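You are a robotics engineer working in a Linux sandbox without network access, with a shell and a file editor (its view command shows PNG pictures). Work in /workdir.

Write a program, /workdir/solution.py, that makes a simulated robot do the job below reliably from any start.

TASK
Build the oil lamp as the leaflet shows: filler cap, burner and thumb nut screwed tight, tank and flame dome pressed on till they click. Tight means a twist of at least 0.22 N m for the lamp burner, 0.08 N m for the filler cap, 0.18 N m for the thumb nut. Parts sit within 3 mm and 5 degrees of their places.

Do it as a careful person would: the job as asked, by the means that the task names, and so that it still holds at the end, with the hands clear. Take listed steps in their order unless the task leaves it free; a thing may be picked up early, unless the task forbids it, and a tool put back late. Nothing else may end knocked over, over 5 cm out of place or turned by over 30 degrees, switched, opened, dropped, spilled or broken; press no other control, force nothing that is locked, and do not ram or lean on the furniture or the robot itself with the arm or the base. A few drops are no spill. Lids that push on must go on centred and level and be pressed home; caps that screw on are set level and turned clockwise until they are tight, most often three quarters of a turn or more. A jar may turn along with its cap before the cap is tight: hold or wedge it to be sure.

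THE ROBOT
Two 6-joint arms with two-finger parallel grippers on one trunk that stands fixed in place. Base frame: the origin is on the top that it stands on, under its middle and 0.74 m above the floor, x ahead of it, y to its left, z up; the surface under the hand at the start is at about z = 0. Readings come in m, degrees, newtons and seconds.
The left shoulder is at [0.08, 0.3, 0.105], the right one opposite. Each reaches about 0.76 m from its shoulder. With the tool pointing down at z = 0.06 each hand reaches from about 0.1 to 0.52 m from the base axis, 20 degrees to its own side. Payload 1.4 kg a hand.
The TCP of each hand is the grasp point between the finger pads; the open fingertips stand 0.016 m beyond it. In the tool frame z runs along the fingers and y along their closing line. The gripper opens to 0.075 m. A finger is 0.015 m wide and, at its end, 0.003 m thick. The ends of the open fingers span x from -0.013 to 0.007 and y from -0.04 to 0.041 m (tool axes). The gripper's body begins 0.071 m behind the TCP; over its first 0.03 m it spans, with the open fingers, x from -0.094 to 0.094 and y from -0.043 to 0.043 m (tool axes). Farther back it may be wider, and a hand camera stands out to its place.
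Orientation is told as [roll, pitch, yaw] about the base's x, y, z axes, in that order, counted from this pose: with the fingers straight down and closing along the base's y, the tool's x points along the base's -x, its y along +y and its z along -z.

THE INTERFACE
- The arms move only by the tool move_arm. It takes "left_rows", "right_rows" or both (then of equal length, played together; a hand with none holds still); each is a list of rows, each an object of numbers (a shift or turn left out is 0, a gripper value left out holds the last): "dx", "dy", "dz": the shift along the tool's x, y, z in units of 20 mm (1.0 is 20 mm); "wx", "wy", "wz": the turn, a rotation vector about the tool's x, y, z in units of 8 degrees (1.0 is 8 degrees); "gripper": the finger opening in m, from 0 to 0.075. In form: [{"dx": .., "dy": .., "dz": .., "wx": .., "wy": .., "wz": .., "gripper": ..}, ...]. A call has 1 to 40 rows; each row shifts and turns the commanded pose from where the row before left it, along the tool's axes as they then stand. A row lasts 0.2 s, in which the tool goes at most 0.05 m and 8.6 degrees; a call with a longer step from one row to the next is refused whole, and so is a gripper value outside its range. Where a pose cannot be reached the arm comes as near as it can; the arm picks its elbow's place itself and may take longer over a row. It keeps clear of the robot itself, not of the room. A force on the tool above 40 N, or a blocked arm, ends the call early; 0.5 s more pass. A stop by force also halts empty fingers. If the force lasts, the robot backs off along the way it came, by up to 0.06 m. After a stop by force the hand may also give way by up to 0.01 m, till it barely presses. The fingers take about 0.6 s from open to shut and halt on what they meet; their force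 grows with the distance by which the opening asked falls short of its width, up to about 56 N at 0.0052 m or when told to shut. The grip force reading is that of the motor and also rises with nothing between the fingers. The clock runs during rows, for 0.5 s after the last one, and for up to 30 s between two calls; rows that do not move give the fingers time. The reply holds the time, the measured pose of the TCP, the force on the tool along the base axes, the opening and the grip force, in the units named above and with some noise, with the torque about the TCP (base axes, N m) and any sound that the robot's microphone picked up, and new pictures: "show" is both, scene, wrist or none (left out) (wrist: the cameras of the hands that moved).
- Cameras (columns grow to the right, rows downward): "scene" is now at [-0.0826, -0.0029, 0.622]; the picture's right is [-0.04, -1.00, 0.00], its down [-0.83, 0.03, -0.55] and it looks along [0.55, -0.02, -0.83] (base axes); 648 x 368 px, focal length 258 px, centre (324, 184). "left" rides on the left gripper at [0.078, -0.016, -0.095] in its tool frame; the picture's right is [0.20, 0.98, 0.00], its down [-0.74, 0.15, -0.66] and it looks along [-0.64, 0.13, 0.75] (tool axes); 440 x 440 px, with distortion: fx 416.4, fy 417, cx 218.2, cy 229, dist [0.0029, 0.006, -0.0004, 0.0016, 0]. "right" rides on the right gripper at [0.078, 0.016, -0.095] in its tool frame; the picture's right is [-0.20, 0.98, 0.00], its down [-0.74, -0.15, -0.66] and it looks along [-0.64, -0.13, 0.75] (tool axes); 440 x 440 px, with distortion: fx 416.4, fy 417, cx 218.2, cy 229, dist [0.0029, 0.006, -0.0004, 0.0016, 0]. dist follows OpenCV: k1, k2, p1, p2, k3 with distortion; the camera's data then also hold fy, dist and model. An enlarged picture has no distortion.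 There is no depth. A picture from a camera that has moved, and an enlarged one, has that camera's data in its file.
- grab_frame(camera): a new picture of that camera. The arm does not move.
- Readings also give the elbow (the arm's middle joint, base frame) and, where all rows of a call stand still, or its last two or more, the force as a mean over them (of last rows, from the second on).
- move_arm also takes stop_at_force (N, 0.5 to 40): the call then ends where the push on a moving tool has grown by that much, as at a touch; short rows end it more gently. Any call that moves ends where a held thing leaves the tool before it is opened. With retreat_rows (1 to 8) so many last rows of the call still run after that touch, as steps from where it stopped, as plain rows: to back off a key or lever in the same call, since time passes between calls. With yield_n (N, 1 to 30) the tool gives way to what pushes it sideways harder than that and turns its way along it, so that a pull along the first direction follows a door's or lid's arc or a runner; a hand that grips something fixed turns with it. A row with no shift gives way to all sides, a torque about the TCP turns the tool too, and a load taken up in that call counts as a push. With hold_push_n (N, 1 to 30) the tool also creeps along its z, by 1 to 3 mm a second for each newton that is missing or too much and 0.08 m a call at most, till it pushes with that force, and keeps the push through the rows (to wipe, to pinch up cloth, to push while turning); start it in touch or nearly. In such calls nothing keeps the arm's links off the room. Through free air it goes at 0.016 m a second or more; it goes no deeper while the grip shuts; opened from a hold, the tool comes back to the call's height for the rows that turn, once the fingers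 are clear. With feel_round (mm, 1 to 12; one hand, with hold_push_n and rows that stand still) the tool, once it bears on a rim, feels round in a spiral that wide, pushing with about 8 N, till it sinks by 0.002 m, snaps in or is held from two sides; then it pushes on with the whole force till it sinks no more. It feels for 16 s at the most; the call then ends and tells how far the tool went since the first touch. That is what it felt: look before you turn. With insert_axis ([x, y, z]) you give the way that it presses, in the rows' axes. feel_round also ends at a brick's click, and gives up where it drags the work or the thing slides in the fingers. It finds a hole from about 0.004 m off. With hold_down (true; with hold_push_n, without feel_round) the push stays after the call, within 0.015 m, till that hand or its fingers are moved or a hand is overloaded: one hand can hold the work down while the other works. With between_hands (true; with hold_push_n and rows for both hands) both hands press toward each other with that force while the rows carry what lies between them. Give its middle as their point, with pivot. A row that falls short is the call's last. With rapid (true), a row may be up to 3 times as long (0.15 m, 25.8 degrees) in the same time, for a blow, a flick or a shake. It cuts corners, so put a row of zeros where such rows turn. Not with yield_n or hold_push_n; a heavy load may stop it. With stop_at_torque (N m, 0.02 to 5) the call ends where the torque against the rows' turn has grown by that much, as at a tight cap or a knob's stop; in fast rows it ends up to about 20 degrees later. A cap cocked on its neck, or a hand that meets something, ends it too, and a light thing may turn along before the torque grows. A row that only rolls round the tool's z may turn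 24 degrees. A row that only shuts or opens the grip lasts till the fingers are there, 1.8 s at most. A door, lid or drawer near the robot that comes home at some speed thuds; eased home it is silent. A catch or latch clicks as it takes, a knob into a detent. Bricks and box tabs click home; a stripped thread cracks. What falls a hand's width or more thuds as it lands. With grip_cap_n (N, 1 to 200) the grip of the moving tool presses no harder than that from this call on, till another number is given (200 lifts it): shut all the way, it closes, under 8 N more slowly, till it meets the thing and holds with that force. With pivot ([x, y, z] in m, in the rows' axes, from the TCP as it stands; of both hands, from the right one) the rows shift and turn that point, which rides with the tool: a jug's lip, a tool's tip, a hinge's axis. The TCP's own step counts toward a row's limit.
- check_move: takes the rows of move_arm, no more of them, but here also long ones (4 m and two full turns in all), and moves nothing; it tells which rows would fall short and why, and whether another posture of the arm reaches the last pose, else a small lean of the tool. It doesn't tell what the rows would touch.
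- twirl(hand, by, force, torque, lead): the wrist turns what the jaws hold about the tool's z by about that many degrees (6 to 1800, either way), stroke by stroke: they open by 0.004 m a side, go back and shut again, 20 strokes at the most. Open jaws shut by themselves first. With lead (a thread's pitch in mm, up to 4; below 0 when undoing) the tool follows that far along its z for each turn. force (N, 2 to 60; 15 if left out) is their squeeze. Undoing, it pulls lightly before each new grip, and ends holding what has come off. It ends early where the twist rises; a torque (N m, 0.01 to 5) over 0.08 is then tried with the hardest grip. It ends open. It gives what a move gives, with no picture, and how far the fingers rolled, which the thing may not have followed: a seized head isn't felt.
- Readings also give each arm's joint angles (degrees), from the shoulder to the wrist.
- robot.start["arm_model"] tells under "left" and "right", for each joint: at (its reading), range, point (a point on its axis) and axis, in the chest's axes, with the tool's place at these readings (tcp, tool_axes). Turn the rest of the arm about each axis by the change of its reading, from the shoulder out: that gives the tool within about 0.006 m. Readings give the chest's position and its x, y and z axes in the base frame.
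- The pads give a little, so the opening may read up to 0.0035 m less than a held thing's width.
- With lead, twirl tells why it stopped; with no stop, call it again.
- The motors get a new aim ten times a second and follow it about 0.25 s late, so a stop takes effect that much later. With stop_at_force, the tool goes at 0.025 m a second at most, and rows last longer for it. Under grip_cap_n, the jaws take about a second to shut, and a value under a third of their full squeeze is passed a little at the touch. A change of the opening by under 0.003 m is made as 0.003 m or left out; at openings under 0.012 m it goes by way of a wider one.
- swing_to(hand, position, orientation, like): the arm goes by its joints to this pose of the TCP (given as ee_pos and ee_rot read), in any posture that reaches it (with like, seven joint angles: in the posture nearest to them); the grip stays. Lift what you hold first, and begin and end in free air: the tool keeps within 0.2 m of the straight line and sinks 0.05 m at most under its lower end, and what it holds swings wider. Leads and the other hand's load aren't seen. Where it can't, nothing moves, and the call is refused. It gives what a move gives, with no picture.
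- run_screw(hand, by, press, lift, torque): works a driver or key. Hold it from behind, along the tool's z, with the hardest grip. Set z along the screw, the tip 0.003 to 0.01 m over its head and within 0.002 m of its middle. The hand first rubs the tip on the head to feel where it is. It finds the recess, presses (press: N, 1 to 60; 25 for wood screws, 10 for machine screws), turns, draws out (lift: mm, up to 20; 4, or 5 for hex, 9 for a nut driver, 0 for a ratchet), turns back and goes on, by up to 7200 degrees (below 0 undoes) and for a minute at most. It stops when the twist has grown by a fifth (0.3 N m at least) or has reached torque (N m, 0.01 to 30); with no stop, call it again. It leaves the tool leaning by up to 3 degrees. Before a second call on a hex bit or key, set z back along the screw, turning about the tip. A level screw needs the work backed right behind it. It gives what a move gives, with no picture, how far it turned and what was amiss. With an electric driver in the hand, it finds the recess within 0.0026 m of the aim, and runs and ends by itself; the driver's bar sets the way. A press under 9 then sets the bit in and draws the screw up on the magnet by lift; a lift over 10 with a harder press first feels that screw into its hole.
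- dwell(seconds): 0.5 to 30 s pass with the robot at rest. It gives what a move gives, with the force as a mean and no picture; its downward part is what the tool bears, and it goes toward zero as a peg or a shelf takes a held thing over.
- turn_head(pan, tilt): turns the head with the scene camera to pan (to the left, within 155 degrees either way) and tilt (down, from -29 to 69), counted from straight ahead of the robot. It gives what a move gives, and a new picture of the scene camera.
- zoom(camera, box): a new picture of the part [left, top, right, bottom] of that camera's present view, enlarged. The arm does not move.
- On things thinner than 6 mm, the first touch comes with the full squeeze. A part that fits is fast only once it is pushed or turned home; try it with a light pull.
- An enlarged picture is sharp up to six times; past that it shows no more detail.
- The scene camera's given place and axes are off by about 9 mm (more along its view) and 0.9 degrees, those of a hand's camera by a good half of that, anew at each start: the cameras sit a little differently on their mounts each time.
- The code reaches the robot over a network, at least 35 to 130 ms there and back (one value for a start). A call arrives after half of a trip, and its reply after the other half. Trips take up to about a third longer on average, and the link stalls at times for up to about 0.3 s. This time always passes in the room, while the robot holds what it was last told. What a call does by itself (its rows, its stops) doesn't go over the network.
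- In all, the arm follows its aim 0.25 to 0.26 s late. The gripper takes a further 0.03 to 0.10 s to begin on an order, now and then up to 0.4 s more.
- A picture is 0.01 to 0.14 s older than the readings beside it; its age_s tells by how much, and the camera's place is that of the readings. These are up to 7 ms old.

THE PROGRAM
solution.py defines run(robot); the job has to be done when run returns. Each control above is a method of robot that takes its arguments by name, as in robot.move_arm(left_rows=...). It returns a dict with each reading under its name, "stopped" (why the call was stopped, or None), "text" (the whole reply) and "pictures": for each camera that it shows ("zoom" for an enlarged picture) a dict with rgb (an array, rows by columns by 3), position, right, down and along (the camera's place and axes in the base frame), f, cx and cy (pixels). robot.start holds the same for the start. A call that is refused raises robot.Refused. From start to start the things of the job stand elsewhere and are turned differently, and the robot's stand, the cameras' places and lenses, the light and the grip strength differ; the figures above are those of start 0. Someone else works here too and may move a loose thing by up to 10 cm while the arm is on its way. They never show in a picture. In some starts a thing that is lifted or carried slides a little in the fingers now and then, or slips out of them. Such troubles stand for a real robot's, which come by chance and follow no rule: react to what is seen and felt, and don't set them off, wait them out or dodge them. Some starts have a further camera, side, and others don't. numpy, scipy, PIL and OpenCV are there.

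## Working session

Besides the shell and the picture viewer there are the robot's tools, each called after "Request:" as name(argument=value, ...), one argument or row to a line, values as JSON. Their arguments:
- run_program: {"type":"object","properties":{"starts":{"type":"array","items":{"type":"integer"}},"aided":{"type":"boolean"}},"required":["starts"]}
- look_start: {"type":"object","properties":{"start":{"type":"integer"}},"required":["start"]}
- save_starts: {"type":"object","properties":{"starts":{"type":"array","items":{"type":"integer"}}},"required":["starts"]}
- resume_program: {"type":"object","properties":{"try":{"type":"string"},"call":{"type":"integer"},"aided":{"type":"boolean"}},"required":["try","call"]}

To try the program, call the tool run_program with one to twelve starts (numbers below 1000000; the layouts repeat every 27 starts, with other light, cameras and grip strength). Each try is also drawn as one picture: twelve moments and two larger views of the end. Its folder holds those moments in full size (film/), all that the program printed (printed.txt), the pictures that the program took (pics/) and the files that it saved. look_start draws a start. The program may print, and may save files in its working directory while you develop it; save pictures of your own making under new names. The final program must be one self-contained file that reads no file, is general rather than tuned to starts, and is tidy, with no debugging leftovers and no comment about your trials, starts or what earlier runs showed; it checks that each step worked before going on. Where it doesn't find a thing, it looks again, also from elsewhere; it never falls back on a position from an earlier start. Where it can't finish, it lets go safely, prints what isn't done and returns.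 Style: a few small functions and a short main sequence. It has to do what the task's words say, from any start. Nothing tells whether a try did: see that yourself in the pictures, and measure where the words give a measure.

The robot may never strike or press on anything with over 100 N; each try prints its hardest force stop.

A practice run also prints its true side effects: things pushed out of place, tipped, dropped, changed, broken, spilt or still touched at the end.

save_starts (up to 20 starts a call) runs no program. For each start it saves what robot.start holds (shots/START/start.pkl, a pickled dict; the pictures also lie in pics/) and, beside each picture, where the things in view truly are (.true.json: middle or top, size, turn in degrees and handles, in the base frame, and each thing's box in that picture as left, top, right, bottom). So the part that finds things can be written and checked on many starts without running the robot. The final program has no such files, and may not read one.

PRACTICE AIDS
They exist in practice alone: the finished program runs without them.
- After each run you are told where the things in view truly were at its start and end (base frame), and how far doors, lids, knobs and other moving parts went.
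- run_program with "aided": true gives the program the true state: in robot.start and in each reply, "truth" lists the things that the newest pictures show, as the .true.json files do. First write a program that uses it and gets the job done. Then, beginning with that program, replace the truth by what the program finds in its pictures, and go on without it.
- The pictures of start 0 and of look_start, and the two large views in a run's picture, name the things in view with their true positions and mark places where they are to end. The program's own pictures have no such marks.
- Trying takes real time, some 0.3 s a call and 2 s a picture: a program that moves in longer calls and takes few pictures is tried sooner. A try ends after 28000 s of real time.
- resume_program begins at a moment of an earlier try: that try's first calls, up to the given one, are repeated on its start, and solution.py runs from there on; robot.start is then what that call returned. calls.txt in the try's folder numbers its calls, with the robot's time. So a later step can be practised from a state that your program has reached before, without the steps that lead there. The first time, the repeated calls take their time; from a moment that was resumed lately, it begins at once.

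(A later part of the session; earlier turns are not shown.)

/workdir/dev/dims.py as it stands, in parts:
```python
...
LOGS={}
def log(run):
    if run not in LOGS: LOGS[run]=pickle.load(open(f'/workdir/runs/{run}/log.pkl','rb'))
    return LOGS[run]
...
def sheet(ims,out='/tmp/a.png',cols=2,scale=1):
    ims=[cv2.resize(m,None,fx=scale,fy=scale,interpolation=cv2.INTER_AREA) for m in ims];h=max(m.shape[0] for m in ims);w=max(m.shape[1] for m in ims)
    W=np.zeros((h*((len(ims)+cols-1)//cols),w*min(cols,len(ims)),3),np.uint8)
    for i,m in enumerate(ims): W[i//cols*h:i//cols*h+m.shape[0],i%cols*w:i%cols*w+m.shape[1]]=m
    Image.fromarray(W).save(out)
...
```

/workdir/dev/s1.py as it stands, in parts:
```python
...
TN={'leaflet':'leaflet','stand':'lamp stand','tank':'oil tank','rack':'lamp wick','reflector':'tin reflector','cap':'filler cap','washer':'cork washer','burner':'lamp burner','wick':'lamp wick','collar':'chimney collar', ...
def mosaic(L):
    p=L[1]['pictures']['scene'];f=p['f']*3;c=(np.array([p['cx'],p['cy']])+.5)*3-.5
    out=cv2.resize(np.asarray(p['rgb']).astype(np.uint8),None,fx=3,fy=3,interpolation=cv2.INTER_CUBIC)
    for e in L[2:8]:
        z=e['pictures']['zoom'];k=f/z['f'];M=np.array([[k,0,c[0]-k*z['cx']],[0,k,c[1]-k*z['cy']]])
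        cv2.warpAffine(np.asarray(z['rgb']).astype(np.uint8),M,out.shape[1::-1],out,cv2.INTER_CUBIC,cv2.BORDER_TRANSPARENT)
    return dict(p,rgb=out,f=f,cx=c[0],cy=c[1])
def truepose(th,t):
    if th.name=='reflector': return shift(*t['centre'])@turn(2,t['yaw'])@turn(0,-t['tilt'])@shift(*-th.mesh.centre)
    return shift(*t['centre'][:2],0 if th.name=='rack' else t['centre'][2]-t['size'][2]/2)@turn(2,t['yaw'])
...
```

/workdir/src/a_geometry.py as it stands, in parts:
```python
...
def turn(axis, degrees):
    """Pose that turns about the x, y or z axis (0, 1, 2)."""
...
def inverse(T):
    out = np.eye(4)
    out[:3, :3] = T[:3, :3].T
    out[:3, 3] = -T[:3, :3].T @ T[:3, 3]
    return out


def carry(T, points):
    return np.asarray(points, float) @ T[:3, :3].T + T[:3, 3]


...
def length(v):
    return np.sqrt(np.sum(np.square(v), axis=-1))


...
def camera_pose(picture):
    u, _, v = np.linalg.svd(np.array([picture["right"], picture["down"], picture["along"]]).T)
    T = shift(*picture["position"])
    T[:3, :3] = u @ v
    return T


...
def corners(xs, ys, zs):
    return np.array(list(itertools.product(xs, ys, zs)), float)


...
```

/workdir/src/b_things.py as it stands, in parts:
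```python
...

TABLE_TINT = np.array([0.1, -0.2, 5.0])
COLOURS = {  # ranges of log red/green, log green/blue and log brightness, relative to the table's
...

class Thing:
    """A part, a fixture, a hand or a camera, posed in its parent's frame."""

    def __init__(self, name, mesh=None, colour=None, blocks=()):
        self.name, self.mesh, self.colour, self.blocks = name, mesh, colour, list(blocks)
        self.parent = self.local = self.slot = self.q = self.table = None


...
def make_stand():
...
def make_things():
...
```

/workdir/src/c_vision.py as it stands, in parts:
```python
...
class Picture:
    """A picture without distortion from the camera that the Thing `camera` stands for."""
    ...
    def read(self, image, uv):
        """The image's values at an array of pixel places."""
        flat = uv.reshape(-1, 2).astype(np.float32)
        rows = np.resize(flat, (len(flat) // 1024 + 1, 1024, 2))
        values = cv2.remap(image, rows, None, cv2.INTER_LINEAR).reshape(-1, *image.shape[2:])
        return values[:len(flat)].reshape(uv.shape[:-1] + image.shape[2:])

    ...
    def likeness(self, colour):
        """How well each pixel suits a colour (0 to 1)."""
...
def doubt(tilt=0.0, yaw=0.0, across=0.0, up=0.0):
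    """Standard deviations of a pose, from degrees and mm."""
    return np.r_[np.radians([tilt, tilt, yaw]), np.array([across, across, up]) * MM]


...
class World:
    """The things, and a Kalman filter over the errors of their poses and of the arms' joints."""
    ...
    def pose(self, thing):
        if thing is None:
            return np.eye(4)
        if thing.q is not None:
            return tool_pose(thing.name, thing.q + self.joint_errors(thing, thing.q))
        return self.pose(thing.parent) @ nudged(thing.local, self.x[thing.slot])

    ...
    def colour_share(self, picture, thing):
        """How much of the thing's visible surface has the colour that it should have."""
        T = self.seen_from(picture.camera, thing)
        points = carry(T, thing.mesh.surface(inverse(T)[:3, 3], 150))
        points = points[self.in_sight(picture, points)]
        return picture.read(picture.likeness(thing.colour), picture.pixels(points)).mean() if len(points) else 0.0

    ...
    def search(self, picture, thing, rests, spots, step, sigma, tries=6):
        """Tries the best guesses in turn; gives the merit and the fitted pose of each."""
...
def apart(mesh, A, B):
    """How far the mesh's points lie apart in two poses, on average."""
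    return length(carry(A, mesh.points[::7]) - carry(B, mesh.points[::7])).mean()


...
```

```bash
cd /workdir; cat solution.py; cat dev/dims.py dev/s1.py dev/lib0.py dev/tile.py; ls runs shots
```

```text
import sys,time; sys.path.insert(0,'/workdir/dev')
from lib0 import *
def run(robot):
    keep(robot.start,'start')
    for h in SG:
        A=Arm(robot,h);T=A.cmd;q=ik(h,T);az=q[0]*SG[h];P=[]
        for i in range(1,9):
            z=T[2,3]+(0.3-T[2,3])*i/8;t=max(0,(z-.14)/.16*45)
            P.append(pose(rz(az)@ry(-t)@rz(-az)@T[:3,:3],[T[0,3],T[1,3],z]))
        A.play(P);A.jnt(fk(h,np.array([0,-45,120,-10,90,0.])))
    r=robot.turn_head(pan=0,tilt=55);keep(r,'all');p=r['pictures']['scene'];C=campose(p)
    for i,(x,y) in enumerate([(x,y) for x in(.18,.45) for y in(.33,0,-.33)]):
        X=(np.array([x,y,.03])-C[:3,3])@C[:3,:3];uv=X[:2]/X[2]*p['f']+[p['cx'],p['cy']];w=.29/X[2]*p['f']*np.array([1,368/648]);uv=np.clip(uv,w,np.array([648,368])-w)
        keep(robot.zoom(camera='scene',box=[int(v) for v in(*(uv-w),*(uv+w))]),f'z{i}')
    dump()
import sys;sys.path[:0]=['/workdir/src','/workdir/dev']
from c_vision import *
import pickle,kin,lib0
from PIL import Image
np.set_printoptions(precision=2,suppress=True,linewidth=180)
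LOGS={}
def log(run):
    if run not in LOGS: LOGS[run]=pickle.load(open(f'/workdir/runs/{run}/log.pkl','rb'))
    return LOGS[run]
def draw(w,pic,things,rgb):
    im=cv2.resize(np.asarray(rgb).astype(np.uint8),None,fx=2,fy=2,interpolation=cv2.INTER_CUBIC)
    for t in things:
        P,n=w.edge_points(pic,t,900);uv=pic.pixels(carry(w.seen_from(pic.camera,t),P))
        for u in uv: cv2.circle(im,(int(round(u[0]*2+.5)),int(round(u[1]*2+.5))),1,(0,255,255),-1)
    return im
def sheet(ims,out='/tmp/a.png',cols=2,scale=1):
    ims=[cv2.resize(m,None,fx=scale,fy=scale,interpolation=cv2.INTER_AREA) for m in ims];h=max(m.shape[0] for m in ims);w=max(m.shape[1] for m in ims)
    W=np.zeros((h*((len(ims)+cols-1)//cols),w*min(cols,len(ims)),3),np.uint8)
    for i,m in enumerate(ims): W[i//cols*h:i//cols*h+m.shape[0],i%cols*w:i%cols*w+m.shape[1]]=m
    Image.fromarray(W).save(out)
def setup(run,tag,name,mesh,T=None,sig=doubt(1.0,1.0,5,5)):
    L=log(run);d=[e for e in L if e['tag']==tag][0];t={t['name']:t for t in L[0]['truth']}[name];h=d['hand']
    C=kin.fk(h,d['q']+lib0.OFF0[h])@kin.CAM[h]@lib0.se3(lib0.MNT0[h]) if 'start0' in run else kin.fk(h,d['q'])@kin.CAM[h]
    w=World();cam=w.add(Thing('cam'));w.put(cam,C,doubt());th=w.add(Thing(name,mesh))
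    w.put(th,T if T is not None else shift(*t['centre'][:2],t['foot_top_z'][0])@turn(2,t['yaw']),sig)
    return w,Picture(cam,d['pictures']['zoom']),th,d['pictures']['zoom']['rgb']
def measure(make,p0,views,fixed=(),widths=(8,6,4,3,2,2,1.5,1.5,1,1),psig=1.0,init=True):
    """views: list of (world,pic,thing,rgb); joint fit of poses and parameters"""
    keys=[k for k in p0 if k not in fixed];p=dict(p0)
    if init:
      for w,pic,th,_ in views:
        P=w.P.copy();print('q %.2f'%w.fit(pic,th,least=0,wide=10),end=' ');w.P=P
    for width in widths:
        m=make(**p);dV=[(make(**{**p,k:p[k]+.01}).points-m.points)/.01 for k in keys]
        n=len(keys)+6*len(views);H=np.zeros((n,n));b=np.zeros(n);Q=[]
        H[:len(keys),:len(keys)]=np.eye(len(keys))/psig**2;b[:len(keys)]=[(p0[k]-p[k])/psig**2 for k in keys]
        for i,(w,pic,th,_) in enumerate(views):
            mm=m if not hasattr(th,'make') else th.make(**p)
            dd=dV if not hasattr(th,'make') else [(th.make(**{**p,k:p[k]+.01}).points-mm.points)/.01 for k in keys]
            th.mesh=mm;T=w.seen_from(pic.camera,th);e,f=mm.outline(inverse(T)[:3,3],1200);ia,ib=mm.edges[e].T;f=f[:,None]
            X=carry(T,mm.points[ia]*(1-f)+mm.points[ib]*f);s=w.in_sight(pic,X)
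            al=unit(pic.pixels(carry(T,mm.points[ib]))-pic.pixels(carry(T,mm.points[ia])));N=al[:,::-1]*(1,-1)
            X,N,ia,ib,f=X[s],N[s],ia[s],ib[s],f[s];noise=np.hypot(.7,.1e-3*pic.f/X[:,2].mean())
            off,st=pic.steps(pic.pixels(X),N,int(3*noise*width)+2);near=st*np.exp(-.5*(off/noise/width)**2)
            gap=np.take_along_axis(off,near.argmax(1)[:,None],1)[:,0];sup=near.max(1);Q.append(sup.mean())
            pull=pic.f/X[:,2:]*np.c_[N,-np.sum(N*X[:,:2],1)/X[:,2]]
            A=np.zeros((len(X),n));o=len(keys)+6*i
            A[:,o:o+6]=(np.c_[np.cross(X,pull),pull]@w.relative_twists(pic.camera,th))[:,th.slot]
            for j,D in enumerate(dd): A[:,j]=np.sum(((D[ia]*(1-f)+D[ib]*f)@T[:3,:3].T)*pull,1)
            W=sup/(sup+.2)/noise**2*.2/max(width,1);H+=A.T@(W[:,None]*A);b+=A.T@(W*gap)
            Pi=np.linalg.inv(w.P[th.slot,th.slot]+1e-12*np.eye(6));H[o:o+6,o:o+6]+=Pi;b[o:o+6]-=Pi@w.x[th.slot]
        d=np.linalg.solve(H,b)
        for j,k in enumerate(keys): p[k]+=d[j]
        for i,(w,pic,th,_) in enumerate(views): w.x[th.slot]+=d[len(keys)+6*i:][:6]
    sd=np.sqrt(np.diag(np.linalg.inv(H)))
    print('\n Q',np.array(Q));print(' '+', '.join('%s=%.2f(%.2f)'%(k,p[k],sd[j]) for j,k in enumerate(keys)))
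    for w,pic,th,_ in views:
        th.mesh=getattr(th,'make',make)(**p)
    return p,[draw(w,pic,[th],rgb) for w,pic,th,rgb in views]
from dims import *
TN={'leaflet':'leaflet','stand':'lamp stand','tank':'oil tank','rack':'lamp wick','reflector':'tin reflector','cap':'filler cap','washer':'cork washer','burner':'lamp burner','wick':'lamp wick','collar':'chimney collar','dome':'flame dome','nut':'thumb nut','chimney':'glass chimney'}
def mosaic(L):
    p=L[1]['pictures']['scene'];f=p['f']*3;c=(np.array([p['cx'],p['cy']])+.5)*3-.5
    out=cv2.resize(np.asarray(p['rgb']).astype(np.uint8),None,fx=3,fy=3,interpolation=cv2.INTER_CUBIC)
    for e in L[2:8]:
        z=e['pictures']['zoom'];k=f/z['f'];M=np.array([[k,0,c[0]-k*z['cx']],[0,k,c[1]-k*z['cy']]])
        cv2.warpAffine(np.asarray(z['rgb']).astype(np.uint8),M,out.shape[1::-1],out,cv2.INTER_CUBIC,cv2.BORDER_TRANSPARENT)
    return dict(p,rgb=out,f=f,cx=c[0],cy=c[1])
def truepose(th,t):
    if th.name=='reflector': return shift(*t['centre'])@turn(2,t['yaw'])@turn(0,-t['tilt'])@shift(*-th.mesh.centre)
    return shift(*t['centre'][:2],0 if th.name=='rack' else t['centre'][2]-t['size'][2]/2)@turn(2,t['yaw'])
if __name__=='__main__':
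  S={}
  for s in(0,1,2,3,4,6,7,8,9,10,11,12):
    L=log('013_start%d'%s);tr={t['name']:t for e in L[:2] for t in e['truth']};d=mosaic(L)
    w=World();cam=w.add(Thing('head'));w.put(cam,camera_pose(d),doubt(.9,.9,8,8));pic=Picture(cam,d);T=[w.add(t) for t in make_things()];o=[]
    for th in T: w.put(th,truepose(th,tr[TN[th.name]]),doubt(10,10,5,5) if th.name in('reflector','washer') else doubt(0,.5,.5))
    for th in T:
        q=w.fit(pic,th,0);o.append(q)
        X=w.seen_from(cam,th);P=carry(X,th.mesh.surface(inverse(X)[:3,3],150));P=P[w.in_sight(pic,P)]
        S.setdefault(th.name,[]).append(pic.read(pic.tints(),pic.pixels(P)))
    print(s,np.array(o),cam.table,tr['tin reflector']['tilt'],tr['cork washer']['tilt'],(w.x[:6]*[57,57,57,1e3,1e3,1e3]).round(1))
  for n,v in S.items(): print('%-9s'%n,np.percentile(np.vstack(v),[10,50,90],axis=0).T.ravel())
from kin import *
import pickle
from PIL import Image
LOG=[]
def keep(r,tag,**kw):
    d={k:v for k,v in r.items() if k not in('text','arm_model')}
    d['tag']=tag;d.update(kw);LOG.append(d)
    for k,p in r.get('pictures',{}).items():
        Image.fromarray(np.asarray(p['rgb']).astype(np.uint8)).save(f'{tag}_{k}.png')
def dump(): pickle.dump(LOG,open('log.pkl','wb'))
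def meas(r,h): return pose(rpy2R(r[h+'_ee_rot']),r[h+'_ee_pos'])
def row(A,B,g=None):
    D=inv(A)@B;w=Ro.from_matrix(D[:3,:3]).as_rotvec(degrees=True)/8;d=D[:3,3]/0.02
    r=dict(zip(['dx','dy','dz','wx','wy','wz'],map(float,[*d,*w])))
    if g is not None: r['gripper']=g
    return r
def line(A,B,step=0.03,turn=6):
    w=Ro.from_matrix(A[:3,:3].T@B[:3,:3]).as_rotvec()
    n=int(max(1,np.ceil(np.linalg.norm(B[:3,3]-A[:3,3])/step),np.ceil(np.degrees(np.linalg.norm(w))/turn)))
    return [pose(A[:3,:3]@Ro.from_rotvec(w*i/n).as_matrix(),A[:3,3]+(B[:3,3]-A[:3,3])*i/n) for i in range(1,n+1)]
class Arm:
    def __init__(s,robot,h):
        s.robot=robot;s.h=h;s.r=robot.start;s.cmd=meas(s.r,h)
    def play(s,poses,g=None,**kw):
        for i in range(0,len(poses),40):
            rows=[]
            for T in poses[i:i+40]: rows.append(row(s.cmd,T,g));s.cmd=T
            s.r=s.robot.move_arm(**{s.h+'_rows':rows},**kw)
            if s.r['stopped'] or 'out of reach' in s.r['text']:
                print('STOP',s.r['stopped']);s.cmd=meas(s.r,s.h);break
        return s.r
    def lin(s,T,g=None,step=0.03,**kw): return s.play(line(s.cmd,T,step),g,**kw)
    def jnt(s,T,g=None,**kw):
        a=ik(s.h,s.cmd);b=ik(s.h,T)
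        n=2
        while True:
            P=[fk(s.h,a+(b-a)*i/n) for i in range(n+1)]
            if all(len(line(x,y,0.04,8))==1 for x,y in zip(P,P[1:])): break
            n+=1
        return s.play(P[1:],g,**kw)
    def err(s):
        M=meas(s.r,s.h);return (M[:3,3]-s.cmd[:3,3])*1000,Ro.from_matrix(M[:3,:3]@s.cmd[:3,:3].T).as_rotvec(degrees=True)
def truth(r): return {t['name']:t for t in r['truth']}
def seg(a,b,r,n): return [[*(np.array(a)+(np.array(b)-np.array(a))*t),r] for t in np.linspace(0,1,n)]
def spheres(h,q):
    T,sh,el,wr,w=fk(h,q,True)
    S=[]
    for y in(-.04,.04): S+=seg([0,y,.008],[-.03,y,-.07],.015,5)
    S+=[[x,y,-.09,.03] for x in(-.07,-.02) for y in(-.025,.025)]+seg([-.044,0,-.1],[-.044,0,-.17],.04,3)+seg([-.02,0,-.14],[.078,.016*SG[h],-.095],.02,5)
    S=np.array(S);S[:,:3]=S[:,:3]@T[:3,:3].T+T[:3,3]
    return np.vstack([S,seg(w,wr,.06,2),seg(wr,el,.05,5)])
def clearance(h,q,tr,skip=()):
    S=spheres(h,q);c=(S[:,2]-S[:,3]).min()
    obs=[]
    if not selfok(h,q): return -1
    for n,t in tr.items():
        if n in skip: continue
        p=np.array(t['centre']);top=t['foot_top_z'][1]
        if n=='lamp stand':
            obs.append((p,.115,.025));obs.append((p+rz(t['yaw'])@[0,.06,0],.025,.215))
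        elif n=='leaflet':
            L=(S[:,:3]-p*[1,1,0])@rz(t['yaw']+90)
            d=np.maximum.reduce([(-0.095+0.52*L[:,2]-L[:,0])*0.88,abs(L[:,1])-.21,L[:,2]-.27])-S[:,3];c=min(c,d.min())
        else: obs.append((p,np.hypot(*t['size'][:2])/2 if n in('oil tank','tin reflector') else t['size'][0]/2,top))
        if n=='lamp wick': obs.append((p+rz(t['yaw'])@[-.08,0,0],.02,.11))
    obs.append((np.array([-.03,0,0]),.08,.7))
    for p,r,top in obs:
        a=np.linalg.norm(S[:,:2]-p[:2],axis=1)-r;b=S[:,2]-top
        d=np.where((a>0)&(b>0),np.hypot(a,b),np.maximum(a,b))-S[:,3];c=min(c,d.min())
    return c
def pathok(h,a,b,tr,m=.012): return all(clearance(h,a+(b-a)*t,tr)>m for t in np.linspace(0.05,1,20))
def goto(A,T,tr,m=.012,**kw):
    a=ik(A.h,A.cmd);b=ik(A.h,T)
    if pathok(A.h,a,b,tr,m): return A.jnt(T,**kw)
    rng=np.random.default_rng(0)
    for i in range(300):
        v=(a+b)/2+rng.normal(size=6)*[15,20,20,20,15,20]*(1+i/100)
        if margin(v)>2 and pathok(A.h,a,v,tr,m) and pathok(A.h,v,b,tr,m) and ik(A.h,fk(A.h,v)) is not None and np.allclose(ik(A.h,fk(A.h,v)),v,atol=.1):
            A.jnt(fk(A.h,v));return A.jnt(T,**kw)
    return None
OFF0={'left':np.array([-.45,.78,-.2,1.87,.55,1.89]),'right':np.array([-.58,.02,-.3,1.41,.23,-2.43])}
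MNT0={'left':[0.18,-0.27,-0.14,-2.13,-7.77,6.05],'right':[0.42,-0.08,-0.01,-1.33,-3.31,2.5]}
def se3(v):
    v=np.array(v,float);return pose(Ro.from_rotvec(v[:3],degrees=True).as_matrix(),v[3:]*1e-3)
def closeup(robot,arms,tr,tag,target,azs,el,dist,size,cal=False,m=.01):
    for az in azs:
      for A in arms:
        h=A.h;d=-np.array([np.cos(np.radians(el))*np.cos(np.radians(az)),np.cos(np.radians(el))*np.sin(np.radians(az)),np.sin(np.radians(el))])
        x=np.cross(d,[0,0,1.]);x/=np.linalg.norm(x);c=[]
        for roll in range(0,360,10):
          for up in (0,10):
            T=pose(np.array([x,np.cross(d,x),d]).T@rz(roll)@rx(-up),np.array(target)-dist*d)@inv(CAM[h]);q=ik(h,T)
            if margin(q)>3 and clearance(h,q,tr)>m+.003: c.append((min(margin(q),25)-up*0,-abs(roll-180),T))
        c.sort(key=lambda a:(-a[0],-a[1]))
        for _,_,T in c[:3]:
            r=goto(A,T,tr,m=m)
            if r is None: continue
            q=ik(h,meas(r,h));C=fk(h,q+OFF0[h])@CAM[h]@se3(MNT0[h]) if cal else fk(h,q)@CAM[h]
            X=(np.array(target)-C[:3,3])@C[:3,:3];uv=X[:2]/X[2]*416+[218,229];w=min(219,size/X[2]*416/2);uv=np.clip(uv,w,440-w)
            keep(robot.zoom(camera=h,box=[int(v) for v in(*(uv-w),*(uv+w))]),tag,hand=h,q=q,C=C);print(tag,h,az);return
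    print('none',tag)
def rise(L,R):
    for A,y in((L,0.3),(R,-0.3)):
        T=A.cmd.copy();T[2,3]+=.02;A.lin(T)
        A.jnt(pose(toolR(0,15,0),[0.36,y,0.19]))
        A.jnt(pose(toolR(30*np.sign(y),50,0),[0.33,y*1.5,0.28]))

def sd(p,a,b):
    t=np.clip((p-a)@(b-a)/((b-a)@(b-a)),0,1);return np.linalg.norm(p-a-t[:,None]*(b-a),axis=1)
def selfok(h,q):
    T,sh,el,wr,w=fk(h,q,True);P=np.array([[.078,.016*SG[h],-.095],(0,.04,.016),(0,-.04,.016),(-.094,.043,-.08),(-.094,-.043,-.08),(0,.043,-.08),(0,-.043,-.08)])@T[:3,:3].T+T[:3,3]
    b=np.array([.06,-.3*SG[h],0]);return sd(P,sh,el).min()>.075 and sd(P,b,b+[0,0,.1]).min()>.093
def extra(r,h='right'):
    return ' | '.join(l for l in r['text'].split('\n') if not any(k in l for k in('left_' if h=='right' else 'right_','chest','head pan','elbow','truth','joints allow','joint angles'))).replace(h+'_','')
def true2cmd(h,T): return fk(h,ik(h,T)-OFF0[h])
def settle(A,T,n=3):
    for i in range(n):
        A.lin(fk(A.h,ik(A.h,A.cmd)+ik(A.h,T)-ik(A.h,meas(A.r,A.h))))
import sys,glob
from PIL import Image,ImageDraw
def tile(files,cols=3,out='/tmp/o.png',scale=1.0,rot=0):
    ims=[Image.open(f).convert('RGB').rotate(rot) for f in files]
    if scale!=1: ims=[m.resize((int(m.width*scale),int(m.height*scale)),Image.LANCZOS) for m in ims]
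    w=max(m.width for m in ims);h=max(m.height for m in ims)
    W=Image.new('RGB',(w*min(cols,len(ims)),h*((len(ims)+cols-1)//cols)))
    for i,m in enumerate(ims):
        ImageDraw.Draw(m).text((2,2),files[i].split('/')[-1][:-4],fill=(255,255,0));W.paste(m,((i%cols)*w,(i//cols)*h))
    W.save(out)
if __name__=='__main__':
    a=sys.argv[1:];kw={}
    while a[0][0]=='-':
        k=a.pop(0);v=a.pop(0)
        kw[{'-c':'cols','-o':'out','-s':'scale','-r':'rot'}[k]]=v if k=='-o' else float(v) if k=='-s' else int(v)
    tile(a,**kw)
runs:
001_start0
003_start0
004_start0
004_start4
004_start7
005_start0
005_start13
006_start0
007_start0
008_start0
009_start0
009_start9
010_start0
010_start4
010_start6
010_start7
011_start0
012_start0
013_start0
013_start1
013_start10
013_start11
013_start12
013_start2
013_start3
013_start4
013_start6
013_start7
013_start8
013_start9

shots:
0
1
10
11
12
13
2
3
4
6
7
8
9
```

View /workdir/start0/pics/000_scene.png

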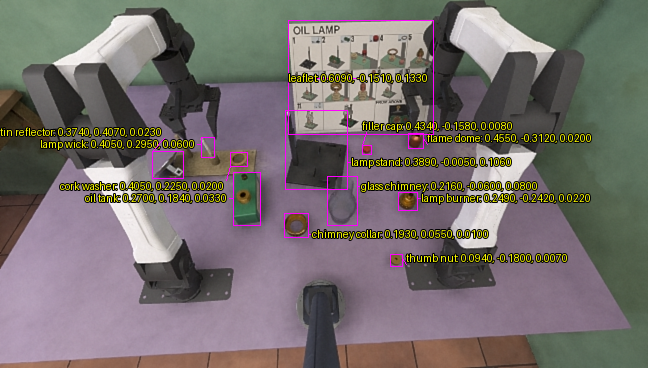

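```bash
cd /workdir; ls runs/001_start0 runs/003_start0 runs/005_start0 runs/006_start0 pics | head -120
```

```text
pics:

runs/001_start0:
calls.txt
film
film.png
leaf1_zoom.png
leaf2_zoom.png
leaf3_zoom.png
leaf4_zoom.png
leaf5_zoom.png
leaf6_zoom.png
leaf_zoom.png
mid_zoom.png
pics
printed.txt
rack_zoom.png
solution.py
stand_zoom.png

runs/003_start0:
calls.txt
film
film.png
g1_scene.png
g1z_zoom.png
g2z_zoom.png
g3z_zoom.png
leaf0_zoom.png
leaf1_zoom.png
leaf2_zoom.png
leaf3_zoom.png
leaf4_zoom.png
leaf5_zoom.png
leaf6_zoom.png
leaf7_zoom.png
log.pkl
pics
printed.txt
solution.py
up_scene.png

runs/005_start0:
burner22_zoom.png
burner45_zoom.png
burner80_zoom.png
calls.txt
cap22_zoom.png
cap45_zoom.png
cap80_zoom.png
collar45_zoom.png
collar80_zoom.png
dome22_zoom.png
dome45_zoom.png
dome80_zoom.png
film
film.png
glass22_zoom.png
glass45_zoom.png
glass80_zoom.png
grip1_zoom.png
grip2_zoom.png
log.pkl
nut22_zoom.png
nut45_zoom.png
nut80_zoom.png
pics
post0_zoom.png
post1_zoom.png
printed.txt
refl22_zoom.png
refl45_zoom.png
refl80_zoom.png
refl_270_zoom.png
refl_90_zoom.png
solution.py
stand0_zoom.png
stand1_zoom.png
stand2_zoom.png
stand3_zoom.png
start_left.png
start_right.png
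start_scene.png
tank0_zoom.png
tank1_zoom.png
tank2_zoom.png
tank3_zoom.png
washer45_zoom.png
washer80_zoom.png
wick22_zoom.png
wick45_zoom.png
wick80_zoom.png

runs/006_start0:
film
film.png
out.txt
pics
printed.txt
solution.py
```

```bash
cd /workdir; python3 dev/tile.py -c 2 -s 1 -o /tmp/o.png runs/003_start0/leaf[1-7]_zoom.png
```

```text
(no output)
```

View /tmp/o.png

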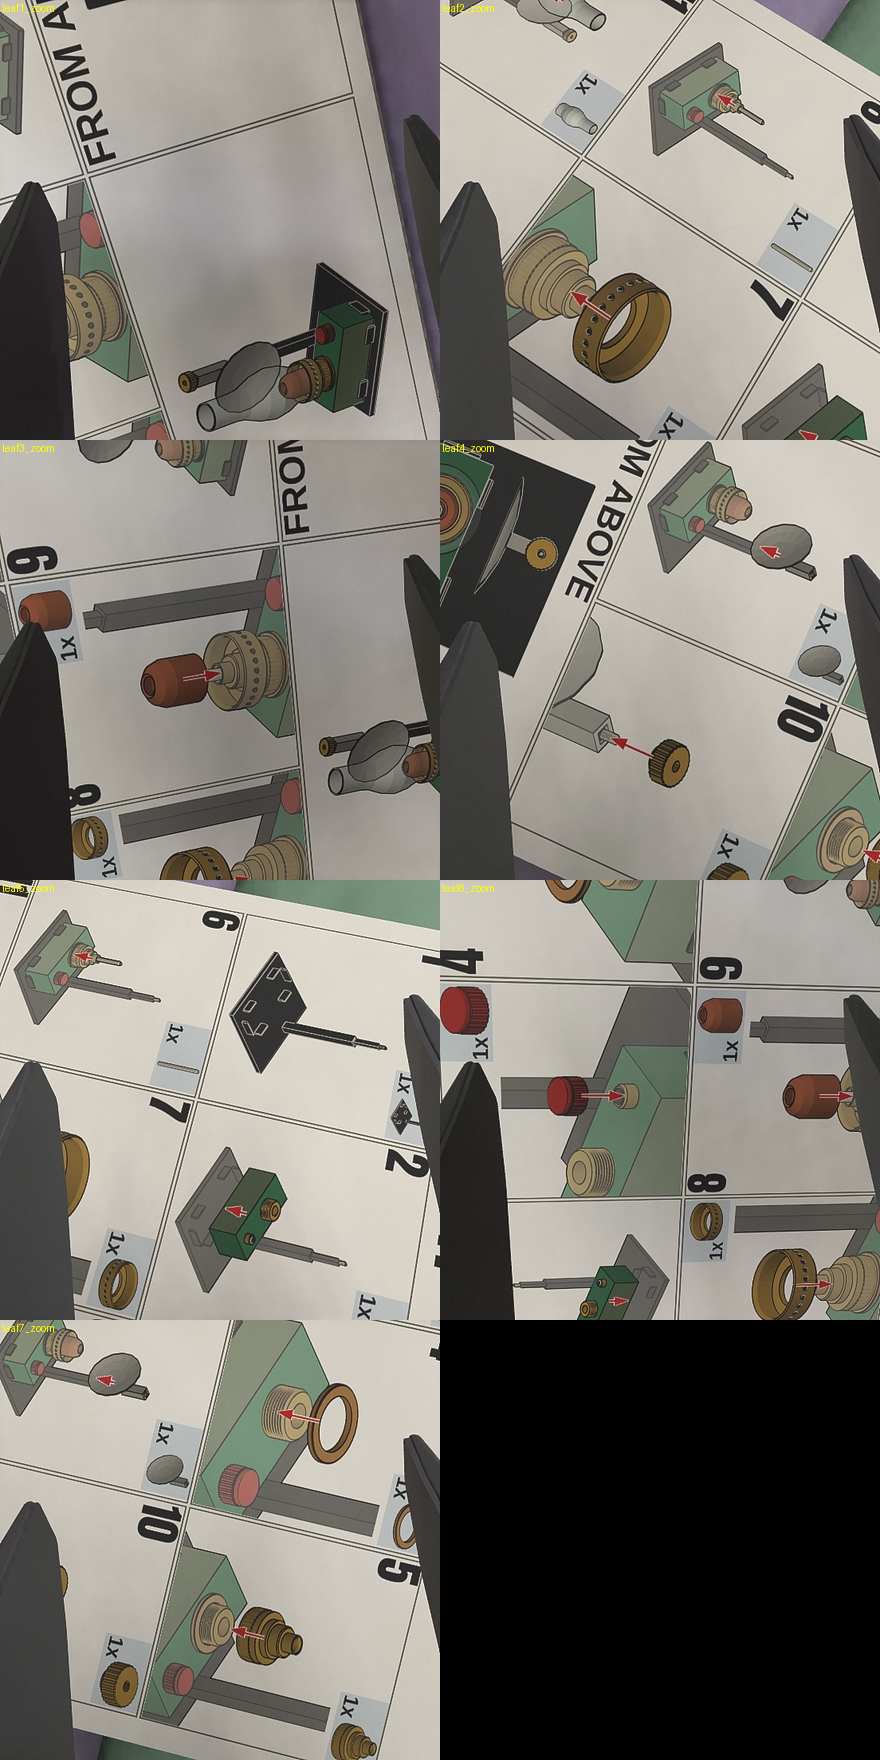

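```bash
cd /workdir/dev; cat > l1.py <<'E'
from s1 import *
for s in(0,1,2,3,4,6,7,8,9,10,11,12):
    L=log('013_start%d'%s);tr={t['name']:t for e in L[:2] for t in e['truth']}
    print(s,' '.join('%s(%.2f,%.2f%s)'%(k[:4],*tr[TN[k]]['centre'][:2],',%d'%tr[TN[k]]['yaw'] if k in('stand','tank','leaflet','rack','reflector') else '') for k in TN if k not in('wick',)))
E
python3 l1.py
```

```text
0 leaf(0.61,-0.15,-90) stan(0.39,-0.01,-11) tank(0.27,0.18,6) rack(0.41,0.29,-90) refl(0.37,0.41,147) cap(0.43,-0.16) wash(0.41,0.23) burn(0.25,-0.24) coll(0.19,0.06) dome(0.46,-0.31) nut(0.09,-0.18) chim(0.22,-0.06)
1 leaf(0.61,-0.15,-91) stan(0.33,0.14,-13) tank(0.22,0.34,53) rack(0.41,0.40,-90) refl(0.41,0.58,-36) cap(0.32,-0.05) wash(0.41,0.33) burn(0.40,-0.04) coll(0.14,-0.10) dome(0.37,-0.28) nut(0.23,-0.18) chim(0.43,-0.18)
2 leaf(0.64,0.05,-43) stan(0.36,-0.04,-52) tank(0.14,-0.07,-112) rack(0.22,0.14,-45) refl(0.04,0.17,68) cap(0.25,-0.22) wash(0.27,0.09) burn(0.51,-0.17) coll(0.35,-0.39) dome(0.25,-0.14) nut(0.55,-0.24) chim(0.58,-0.31)
3 leaf(0.61,0.08,-89) stan(0.36,0.25,114) tank(0.15,0.46,170) rack(0.41,0.49,-90) refl(0.50,0.65,-97) cap(0.38,0.00) wash(0.40,0.44) burn(0.34,0.10) coll(0.27,-0.03) dome(0.30,-0.11) nut(0.23,-0.18) chim(0.44,-0.10)
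4 leaf(0.62,-0.10,-87) stan(0.40,0.05,74) tank(0.20,0.21,8) rack(0.41,0.29,-90) refl(0.47,0.29,153) cap(0.32,-0.13) wash(0.41,0.23) burn(0.26,-0.20) coll(0.39,-0.12) dome(0.43,-0.29) nut(0.20,-0.11) chim(0.27,-0.42)
6 leaf(0.63,-0.12,-93) stan(0.18,0.11,-86) tank(0.50,0.20,-168) rack(0.41,0.40,-90) refl(0.52,0.39,-160) cap(0.31,-0.24) wash(0.41,0.33) burn(0.33,0.22) coll(0.35,0.02) dome(0.20,-0.13) nut(0.16,-0.22) chim(0.44,-0.22)
7 leaf(0.60,-0.07,-88) stan(0.37,0.07,170) tank(0.49,0.26,169) rack(0.35,0.34,-90) refl(0.27,0.48,-54) cap(0.38,-0.22) wash(0.35,0.28) burn(0.34,-0.07) coll(0.21,0.22) dome(0.42,-0.16) nut(0.11,-0.23) chim(0.10,-0.12)
8 leaf(0.64,-0.20,-84) stan(0.18,0.04,122) tank(0.44,0.10,-5) rack(0.41,0.29,-90) refl(0.42,0.44,118) cap(0.24,-0.14) wash(0.41,0.24) burn(0.19,-0.42) coll(0.23,-0.34) dome(0.32,-0.14) nut(0.41,0.01) chim(0.43,-0.24)
9 leaf(0.64,-0.27,-88) stan(0.37,-0.07,-14) tank(0.18,0.18,54) rack(0.41,0.20,-90) refl(0.51,0.28,25) cap(0.26,-0.26) wash(0.41,0.12) burn(0.33,-0.25) coll(0.46,-0.29) dome(0.23,0.03) nut(0.51,0.01) chim(0.31,-0.50)
10 leaf(0.45,-0.23,-135) stan(0.37,0.08,-35) tank(0.40,0.30,1) rack(0.64,0.28,-135) refl(0.58,0.36,-96) cap(0.13,0.02) wash(0.60,0.24) burn(0.06,0.07) coll(0.17,-0.25) dome(0.22,-0.18) nut(0.17,0.12) chim(0.24,-0.06)
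11 leaf(0.63,-0.27,-100) stan(0.30,-0.07,-88) tank(0.16,0.12,-54) rack(0.41,0.20,-90) refl(0.54,0.27,-53) cap(0.35,-0.46) wash(0.41,0.12) burn(0.43,-0.27) coll(0.34,-0.26) dome(0.25,-0.28) nut(0.48,0.01) chim(0.24,-0.39)
12 leaf(0.65,-0.40,-90) stan(0.39,-0.16,100) tank(0.15,0.16,22) rack(0.41,0.10,-90) refl(0.29,0.06,9) cap(0.37,-0.33) wash(0.41,0.03) burn(0.21,-0.21) coll(0.21,-0.47) dome(0.26,-0.30) nut(0.44,-0.32) chim(0.48,-0.48)
```

```bash
cd /workdir; python3 - <<'E'
import re
s=open('src/b_things.py').read()
a=s.index('TABLE_TINT');b=s.index('class Thing')
s=s[:a]+'''TABLE_TINT = np.array([0.12, -0.13, 4.95])
COLOURS = {  # ranges of log red/green, log green/blue and log brightness, relative to the table's
    "black": ((-0.15, -0.06), (0.1, 0.22), (-1.5, -0.55)),
    "green": ((-1.0, -0.5), (0.25, 0.6), (-1.0, 0.0)),
    "red": ((0.6, 1.3), (0.05, 0.32), (-1.0, -0.1)),
    "brass": ((0.08, 0.35), (0.7, 1.7), (-1.3, 0.1)),
    "copper": ((0.33, 0.65), (0.28, 0.65), (-1.2, -0.1)),
    "cork": ((0.09, 0.18), (0.45, 0.6), (-0.6, 0.1)),
    "wood": ((-0.04, 0.04), (0.34, 0.46), (-0.6, 0.15)),
    "white": ((-0.12, -0.04), (0.16, 0.28), (-0.1, 0.6)),
    "glass": ((-0.13, -0.055), (0.025, 0.1), (-0.45, -0.05)),
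    "mirror": ((-0.2, -0.05), (0.1, 0.28), (-0.5, 0.8)),
}


'''+s[b:]
open('src/b_things.py','w').write(s)
E
cd dev; cat > s2.py <<'E'
from s1 import *
import time
def grid(step,xs=(-0.02,0.72),ys=(-0.72,0.72)): return corners(np.arange(*xs,step),np.arange(*ys,step),[0])
def lying(th,R):
    T=R.copy();c=carry(R,th.mesh.centre);T[:3,3]=-c[0],-c[1],-carry(R,th.mesh.points)[:,2].min();return T
for s in map(int,sys.argv[1:]):
    L=log('013_start%d'%s);tr={t['name']:t for e in L[:2] for t in e['truth']};d=mosaic(L)
    w=World();cam=w.add(Thing('head'));w.put(cam,camera_pose(d),doubt(.9,.9,8,8));pic=Picture(cam,d);T=[w.add(t) for t in make_things()]
    for th in T:
        t0=time.time();n=th.name;step=.004
        rests=[np.eye(4)];sig=doubt(0,0,6,0)
        if n in('leaflet','stand','tank','rack','reflector'):
            rests=[turn(2,a) for a in range(0,360,10)];sig=doubt(0,6,8,0);step=.008
        if n=='leaflet': rests=[turn(2,a) for a in range(-150,-29,5)];step=.012;sig=doubt(0,4,12,0)
        if n=='reflector': rests=[lying(th,turn(2,a)@turn(0,-t)) for a in range(0,360,15) for t in(52,90)];sig=doubt(6,8,8,2)
        spots=grid(step)
        if n=='wick': spots=w.pose(w.things['rack'])[None,:3,3]+[0,0,.008]
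        if n=='washer': spots=carry(w.pose(w.things['rack']),corners(np.arange(.04,.1,.004),np.arange(-.02,.02,.004),[.008,.018]));sig=doubt(8,0,4,3)
        res=w.search(pic,th,rests,spots,step,sig);pic.maps={'tints':pic.maps['tints']}
        TT=truepose(th,tr[TN[n]])
        print(s,'%-9s %.1fs'%(n,time.time()-t0),' '.join('%.2f/%d'%(m,1000*(apart(th.mesh,P,TT) if len(rests)>1 else length(P[:3,3]-TT[:3,3]))) for m,P in res))
        if res:
            w.put(th,res[0][1],sig);w.fit(pic,th,.2)
    LOGS.clear()
E
python3 s2.py 0 2
```

```text
0 leaflet   2.3s 0.51/24 0.32/93
0 stand     2.7s 0.45/2 0.28/153
0 tank      0.6s 0.59/7 0.31/82 0.22/78 0.18/23 0.16/80 0.14/71
0 rack      0.8s 0.54/3 0.26/147 0.18/72
0 reflector 3.8s 0.27/438 0.20/525
0 cap       0.2s 0.63/6
0 washer    0.2s 0.69/10 0.26/15
0 burner    0.3s 0.49/6 0.49/3 0.48/6 0.11/172
0 wick      0.2s 0.68/5
0 collar    0.3s 0.49/5 0.11/308 0.11/306 0.11/306
0 dome      0.3s 0.65/8 0.65/11
0 nut       0.3s 0.52/7 0.22/162 0.19/157 0.10/245
0 chimney   0.6s 0.31/5 0.12/347
2 leaflet   2.2s 0.72/8 0.47/84 0.17/378 0.15/523
2 stand     2.9s 0.38/10 0.27/108 0.23/107 0.22/151
2 tank      0.7s 0.46/7 0.27/76 0.15/82
2 rack      0.8s 0.57/8 0.28/48 0.25/144 0.24/164
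2 reflector 3.6s 0.40/55 0.20/526
2 cap       0.3s 0.53/8 0.52/7
2 washer    0.3s 0.86/18 0.78/14
2 burner    0.3s 0.45/15
2 wick      0.2s 0.73/9
2 collar    0.3s 0.47/14 0.47/17 0.47/15 0.10/294
2 dome      0.3s 0.51/9 0.50/11 0.50/11
2 nut       0.3s 0.56/14 0.17/234 0.16/230
2 chimney   0.7s 0.26/16 0.26/16
```

```bash
cd /workdir/dev; (python3 s2.py 1 3 4 6 7 > /tmp/s2a.txt & python3 s2.py 8 9 10 11 12 > /tmp/s2b.txt; wait); cat /tmp/s2a.txt /tmp/s2b.txt | sort -k2,2 -s | awk '{printf "%s %s:", $1, substr($2,1,4); for(i=4;i<=6&&i<=NF;i++) printf " %s",$i; printf (NR%5? " | ":"\n")}'
cat > s3.py <<'E'
from s1 import *
ims=[]
for s in(0,1,2,3,4,6,7,8,9,10,11,12):
    L=log('013_start%d'%s);tr={t['name']:t for e in L[:2] for t in e['truth']};d=mosaic(L);C=camera_pose(d)
    X=carry(inverse(C),tr['tin reflector']['centre']);uv=(X[:2]/X[2]*d['f']+[d['cx'],d['cy']]).astype(int)
    ims.append(np.pad(d['rgb'],((100,100),(100,100),(0,0)))[uv[1]:uv[1]+200,uv[0]:uv[0]+200]);LOGS.clear()
sheet(ims,cols=6)
E
python3 s3.py
```

```text
1 burn: 0.48/17 0.12/274 0.12/215 | 3 burn: 0.49/17 0.49/17 0.49/19 | 4 burn: 0.42/7 0.41/11 0.12/120 | 6 burn: 0.45/9 0.12/209 0.11/209 | 7 burn: 0.49/12 0.13/319
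8 burn: 0.45/14 | 9 burn: 0.49/10 0.19/17 0.16/119 | 10 burn: 0.57/6 | 11 burn: 0.43/20 0.42/16 0.13/118 | 12 burn: 0.42/4
1 cap: 0.67/17 | 3 cap: 0.58/16 0.58/20 | 4 cap: 0.66/5 0.66/4 | 6 cap: 0.61/10 0.61/8 | 7 cap: 0.56/17 0.52/9
8 cap: 0.64/9 | 9 cap: 0.56/10 0.56/11 | 10 cap: 0.59/6 0.59/8 | 11 cap: 0.51/7 0.51/14 | 12 cap: 0.56/4 0.55/4
1 chim: 0.28/17 0.28/16 | 3 chim: 0.25/16 | 4 chim: 0.36/7 0.36/10 | 6 chim: 0.33/9 | 7 chim: 0.40/10
8 chim: 0.28/9 0.27/12 | 9 chim: 0.30/12 0.28/16 | 10 chim: 0.37/7 0.13/289 | 11 chim: 0.36/9 | 12 chim: 0.25/2
1 coll: 0.52/15 0.09/257 | 3 coll: 0.52/16 0.11/160 0.10/159 | 4 coll: 0.49/12 0.48/7 0.10/164 | 6 coll: 0.52/8 0.51/8 0.51/9 | 7 coll: 0.52/12 0.52/11
8 coll: 0.45/13 | 9 coll: 0.46/12 0.10/136 | 10 coll: 0.47/7 | 11 coll: 0.48/14 0.13/74 0.11/74 | 12 coll: 0.46/5 0.46/3
1 dome: 0.51/20 0.51/18 0.23/24 | 3 dome: 0.55/14 0.54/16 | 4 dome: 0.52/10 | 6 dome: 0.58/10 0.57/9 | 7 dome: 0.55/13
8 dome: 0.45/11 0.45/9 | 9 dome: 0.52/9 0.52/8 | 10 dome: 0.54/8 0.53/7 | 11 dome: 0.52/12 | 12 dome: 0.48/3 0.48/6
1 leaf: 0.72/19 0.47/77 0.26/189 | 3 leaf: 0.52/24 0.41/90 0.29/176 | 4 leaf: 0.71/9 0.23/167 | 6 leaf: 0.70/13 0.33/90 | 7 leaf: 0.71/9 0.26/83 0.24/88
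8 leaf: 0.69/14 0.40/105 | 9 leaf: 0.61/23 0.36/69 | 10 leaf: 0.76/10 0.39/176 0.34/75 | 11 leaf: 0.67/21 0.30/80 | 12 leaf: 0.59/8
1 nut: 0.49/18 0.10/138 | 3 nut: 0.56/17 0.56/16 | 4 nut: 0.48/5 0.12/177 0.11/178 | 6 nut: 0.56/9 0.12/303 0.12/304 | 7 nut: 0.57/10 0.13/457
8 nut: 0.52/11 0.11/392 | 9 nut: 0.51/10 0.11/286 | 10 nut: 0.54/6 0.54/5 | 11 nut: 0.57/19 0.12/294 0.11/296 | 12 nut: 0.55/2 0.13/276
1 rack: 0.61/20 0.41/148 0.28/37 | 3 rack: 0.62/25 0.24/162 0.16/115 | 4 rack: 0.60/7 0.27/143 0.27/64 | 6 rack: 0.58/9 0.25/56 0.24/144 | 7 rack: 0.59/11 0.37/146 0.26/43
8 rack: 0.58/6 0.27/74 0.24/144 | 9 rack: 0.43/7 0.28/149 0.27/153 | 10 rack: 0.56/6 0.21/175 | 11 rack: 0.59/20 0.42/149 0.21/154 | 12 rack: 0.53/8 0.29/157 0.26/148
1 refl: 0.73/18 0.72/25 0.37/37 | 3 refl: 0.36/387 0.35/480 0.20/497 | 4 refl: 0.34/276 0.20/778 | 6 refl: 0.39/449 0.36/362 | 7 refl: 0.82/14 0.67/29 0.28/32
8 refl: 0.36/520 0.29/704 | 9 refl: 0.45/382 0.40/538 0.23/451 | 10 refl: 0.85/9 0.83/9 0.43/20 | 11 refl: 0.79/19 0.78/27 0.43/49 | 12 refl: 0.46/11 0.26/544 0.25/419
1 stan: 0.28/151 0.28/17 0.22/104 | 3 stan: 0.59/21 0.22/157 | 4 stan: 0.39/6 0.22/108 0.16/169 | 6 stan: 0.55/10 0.22/152 | 7 stan: 0.45/11 0.23/110 0.21/155
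8 stan: 0.46/7 0.29/152 | 9 stan: 0.41/11 0.26/107 | 10 stan: 0.53/8 0.27/152 0.20/104 | 11 stan: 0.47/16 0.27/114 0.26/107 | 12 stan: 0.41/5 0.26/108 0.21/109
1 tank: 0.61/24 0.60/15 0.23/79 | 3 tank: 0.58/22 0.31/79 0.21/85 | 4 tank: 0.44/4 0.23/77 0.16/29 | 6 tank: 0.56/6 0.26/81 0.23/79 | 7 tank: 0.61/11 0.33/79 0.27/77
8 tank: 0.46/11 0.26/84 0.17/32 | 9 tank: 0.43/4 0.24/79 0.19/79 | 10 tank: 0.48/6 0.25/79 0.24/77 | 11 tank: 0.49/16 0.16/85 0.16/35 | 12 tank: 0.57/9 0.32/76 0.31/77
1 wash: 0.65/18 | 3 wash: 0.71/20 | 4 wash: 0.78/13 | 6 wash: 0.72/19 | 7 wash: 0.74/15 0.67/12
8 wash: 0.63/8 0.60/7 | 9 wash: 0.84/15 0.65/5 | 10 wash: 0.84/7 0.11/43 | 11 wash: 0.78/17 0.69/14 0.67/25 | 12 wash: 0.73/17 0.23/19
1 wick: 0.75/17 | 3 wick: 0.76/22 | 4 wick: 0.77/5 | 6 wick: 0.73/9 | 7 wick: 0.75/11
8 wick: 0.68/6 | 9 wick: 0.75/8 | 10 wick: 0.61/6 | 11 wick: 0.72/19 | 12 wick: 0.60/5
```

View /tmp/a.png

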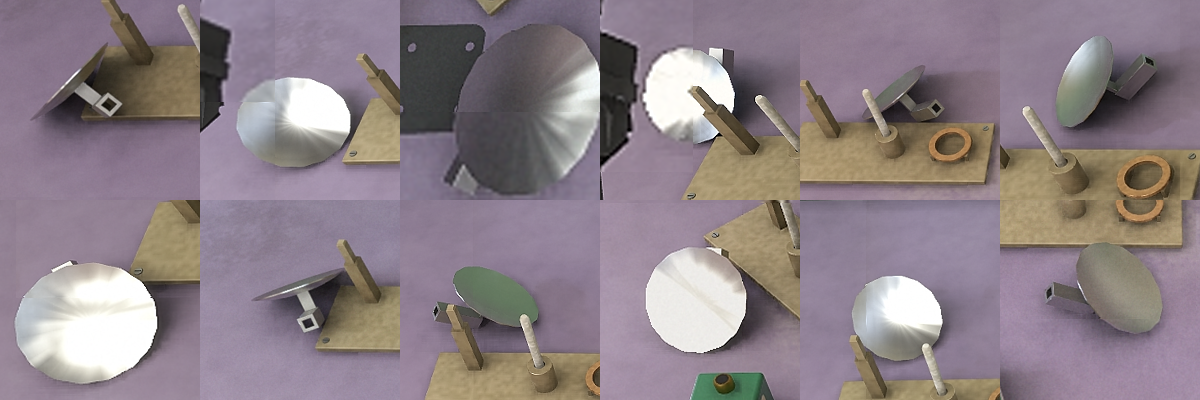

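```bash
cd /workdir/dev; cat > s3.py <<'E'
from s1 import *
ims=[]
for s in(1,2,4):
    L=log('013_start%d'%s);tr={t['name']:t for e in L[:2] for t in e['truth']};d=mosaic(L);C=camera_pose(d)
    w=World();cam=w.add(Thing('head'));w.put(cam,C,doubt(.9,.9,8,8));pic=Picture(cam,d);th=w.add(make_stand());w.put(th,truepose(th,tr['lamp stand']),doubt(0,.5,.5))
    print(w.fit(pic,th,0),w.colour_share(pic,th),pic.faint)
    X=carry(inverse(C),tr['lamp stand']['centre']);uv=(X[:2]/X[2]*d['f']+[d['cx'],d['cy']]).astype(int)
    ims.append(d['rgb'][uv[1]-200:uv[1]+200,uv[0]-200:uv[0]+200]);ims.append(np.dstack([pic.likeness('black')[uv[1]-200:uv[1]+200,uv[0]-200:uv[0]+200]*255]*3).astype(np.uint8));LOGS.clear()
sheet(ims[::2]+ims[1::2],cols=3)
E
python3 s3.py
```

```text
0.7003320585178355 0.9806567 0.024154086
0.5822226820805108 0.98925847 0.035219282
0.5499653115310904 0.97383916 0.027303673
```

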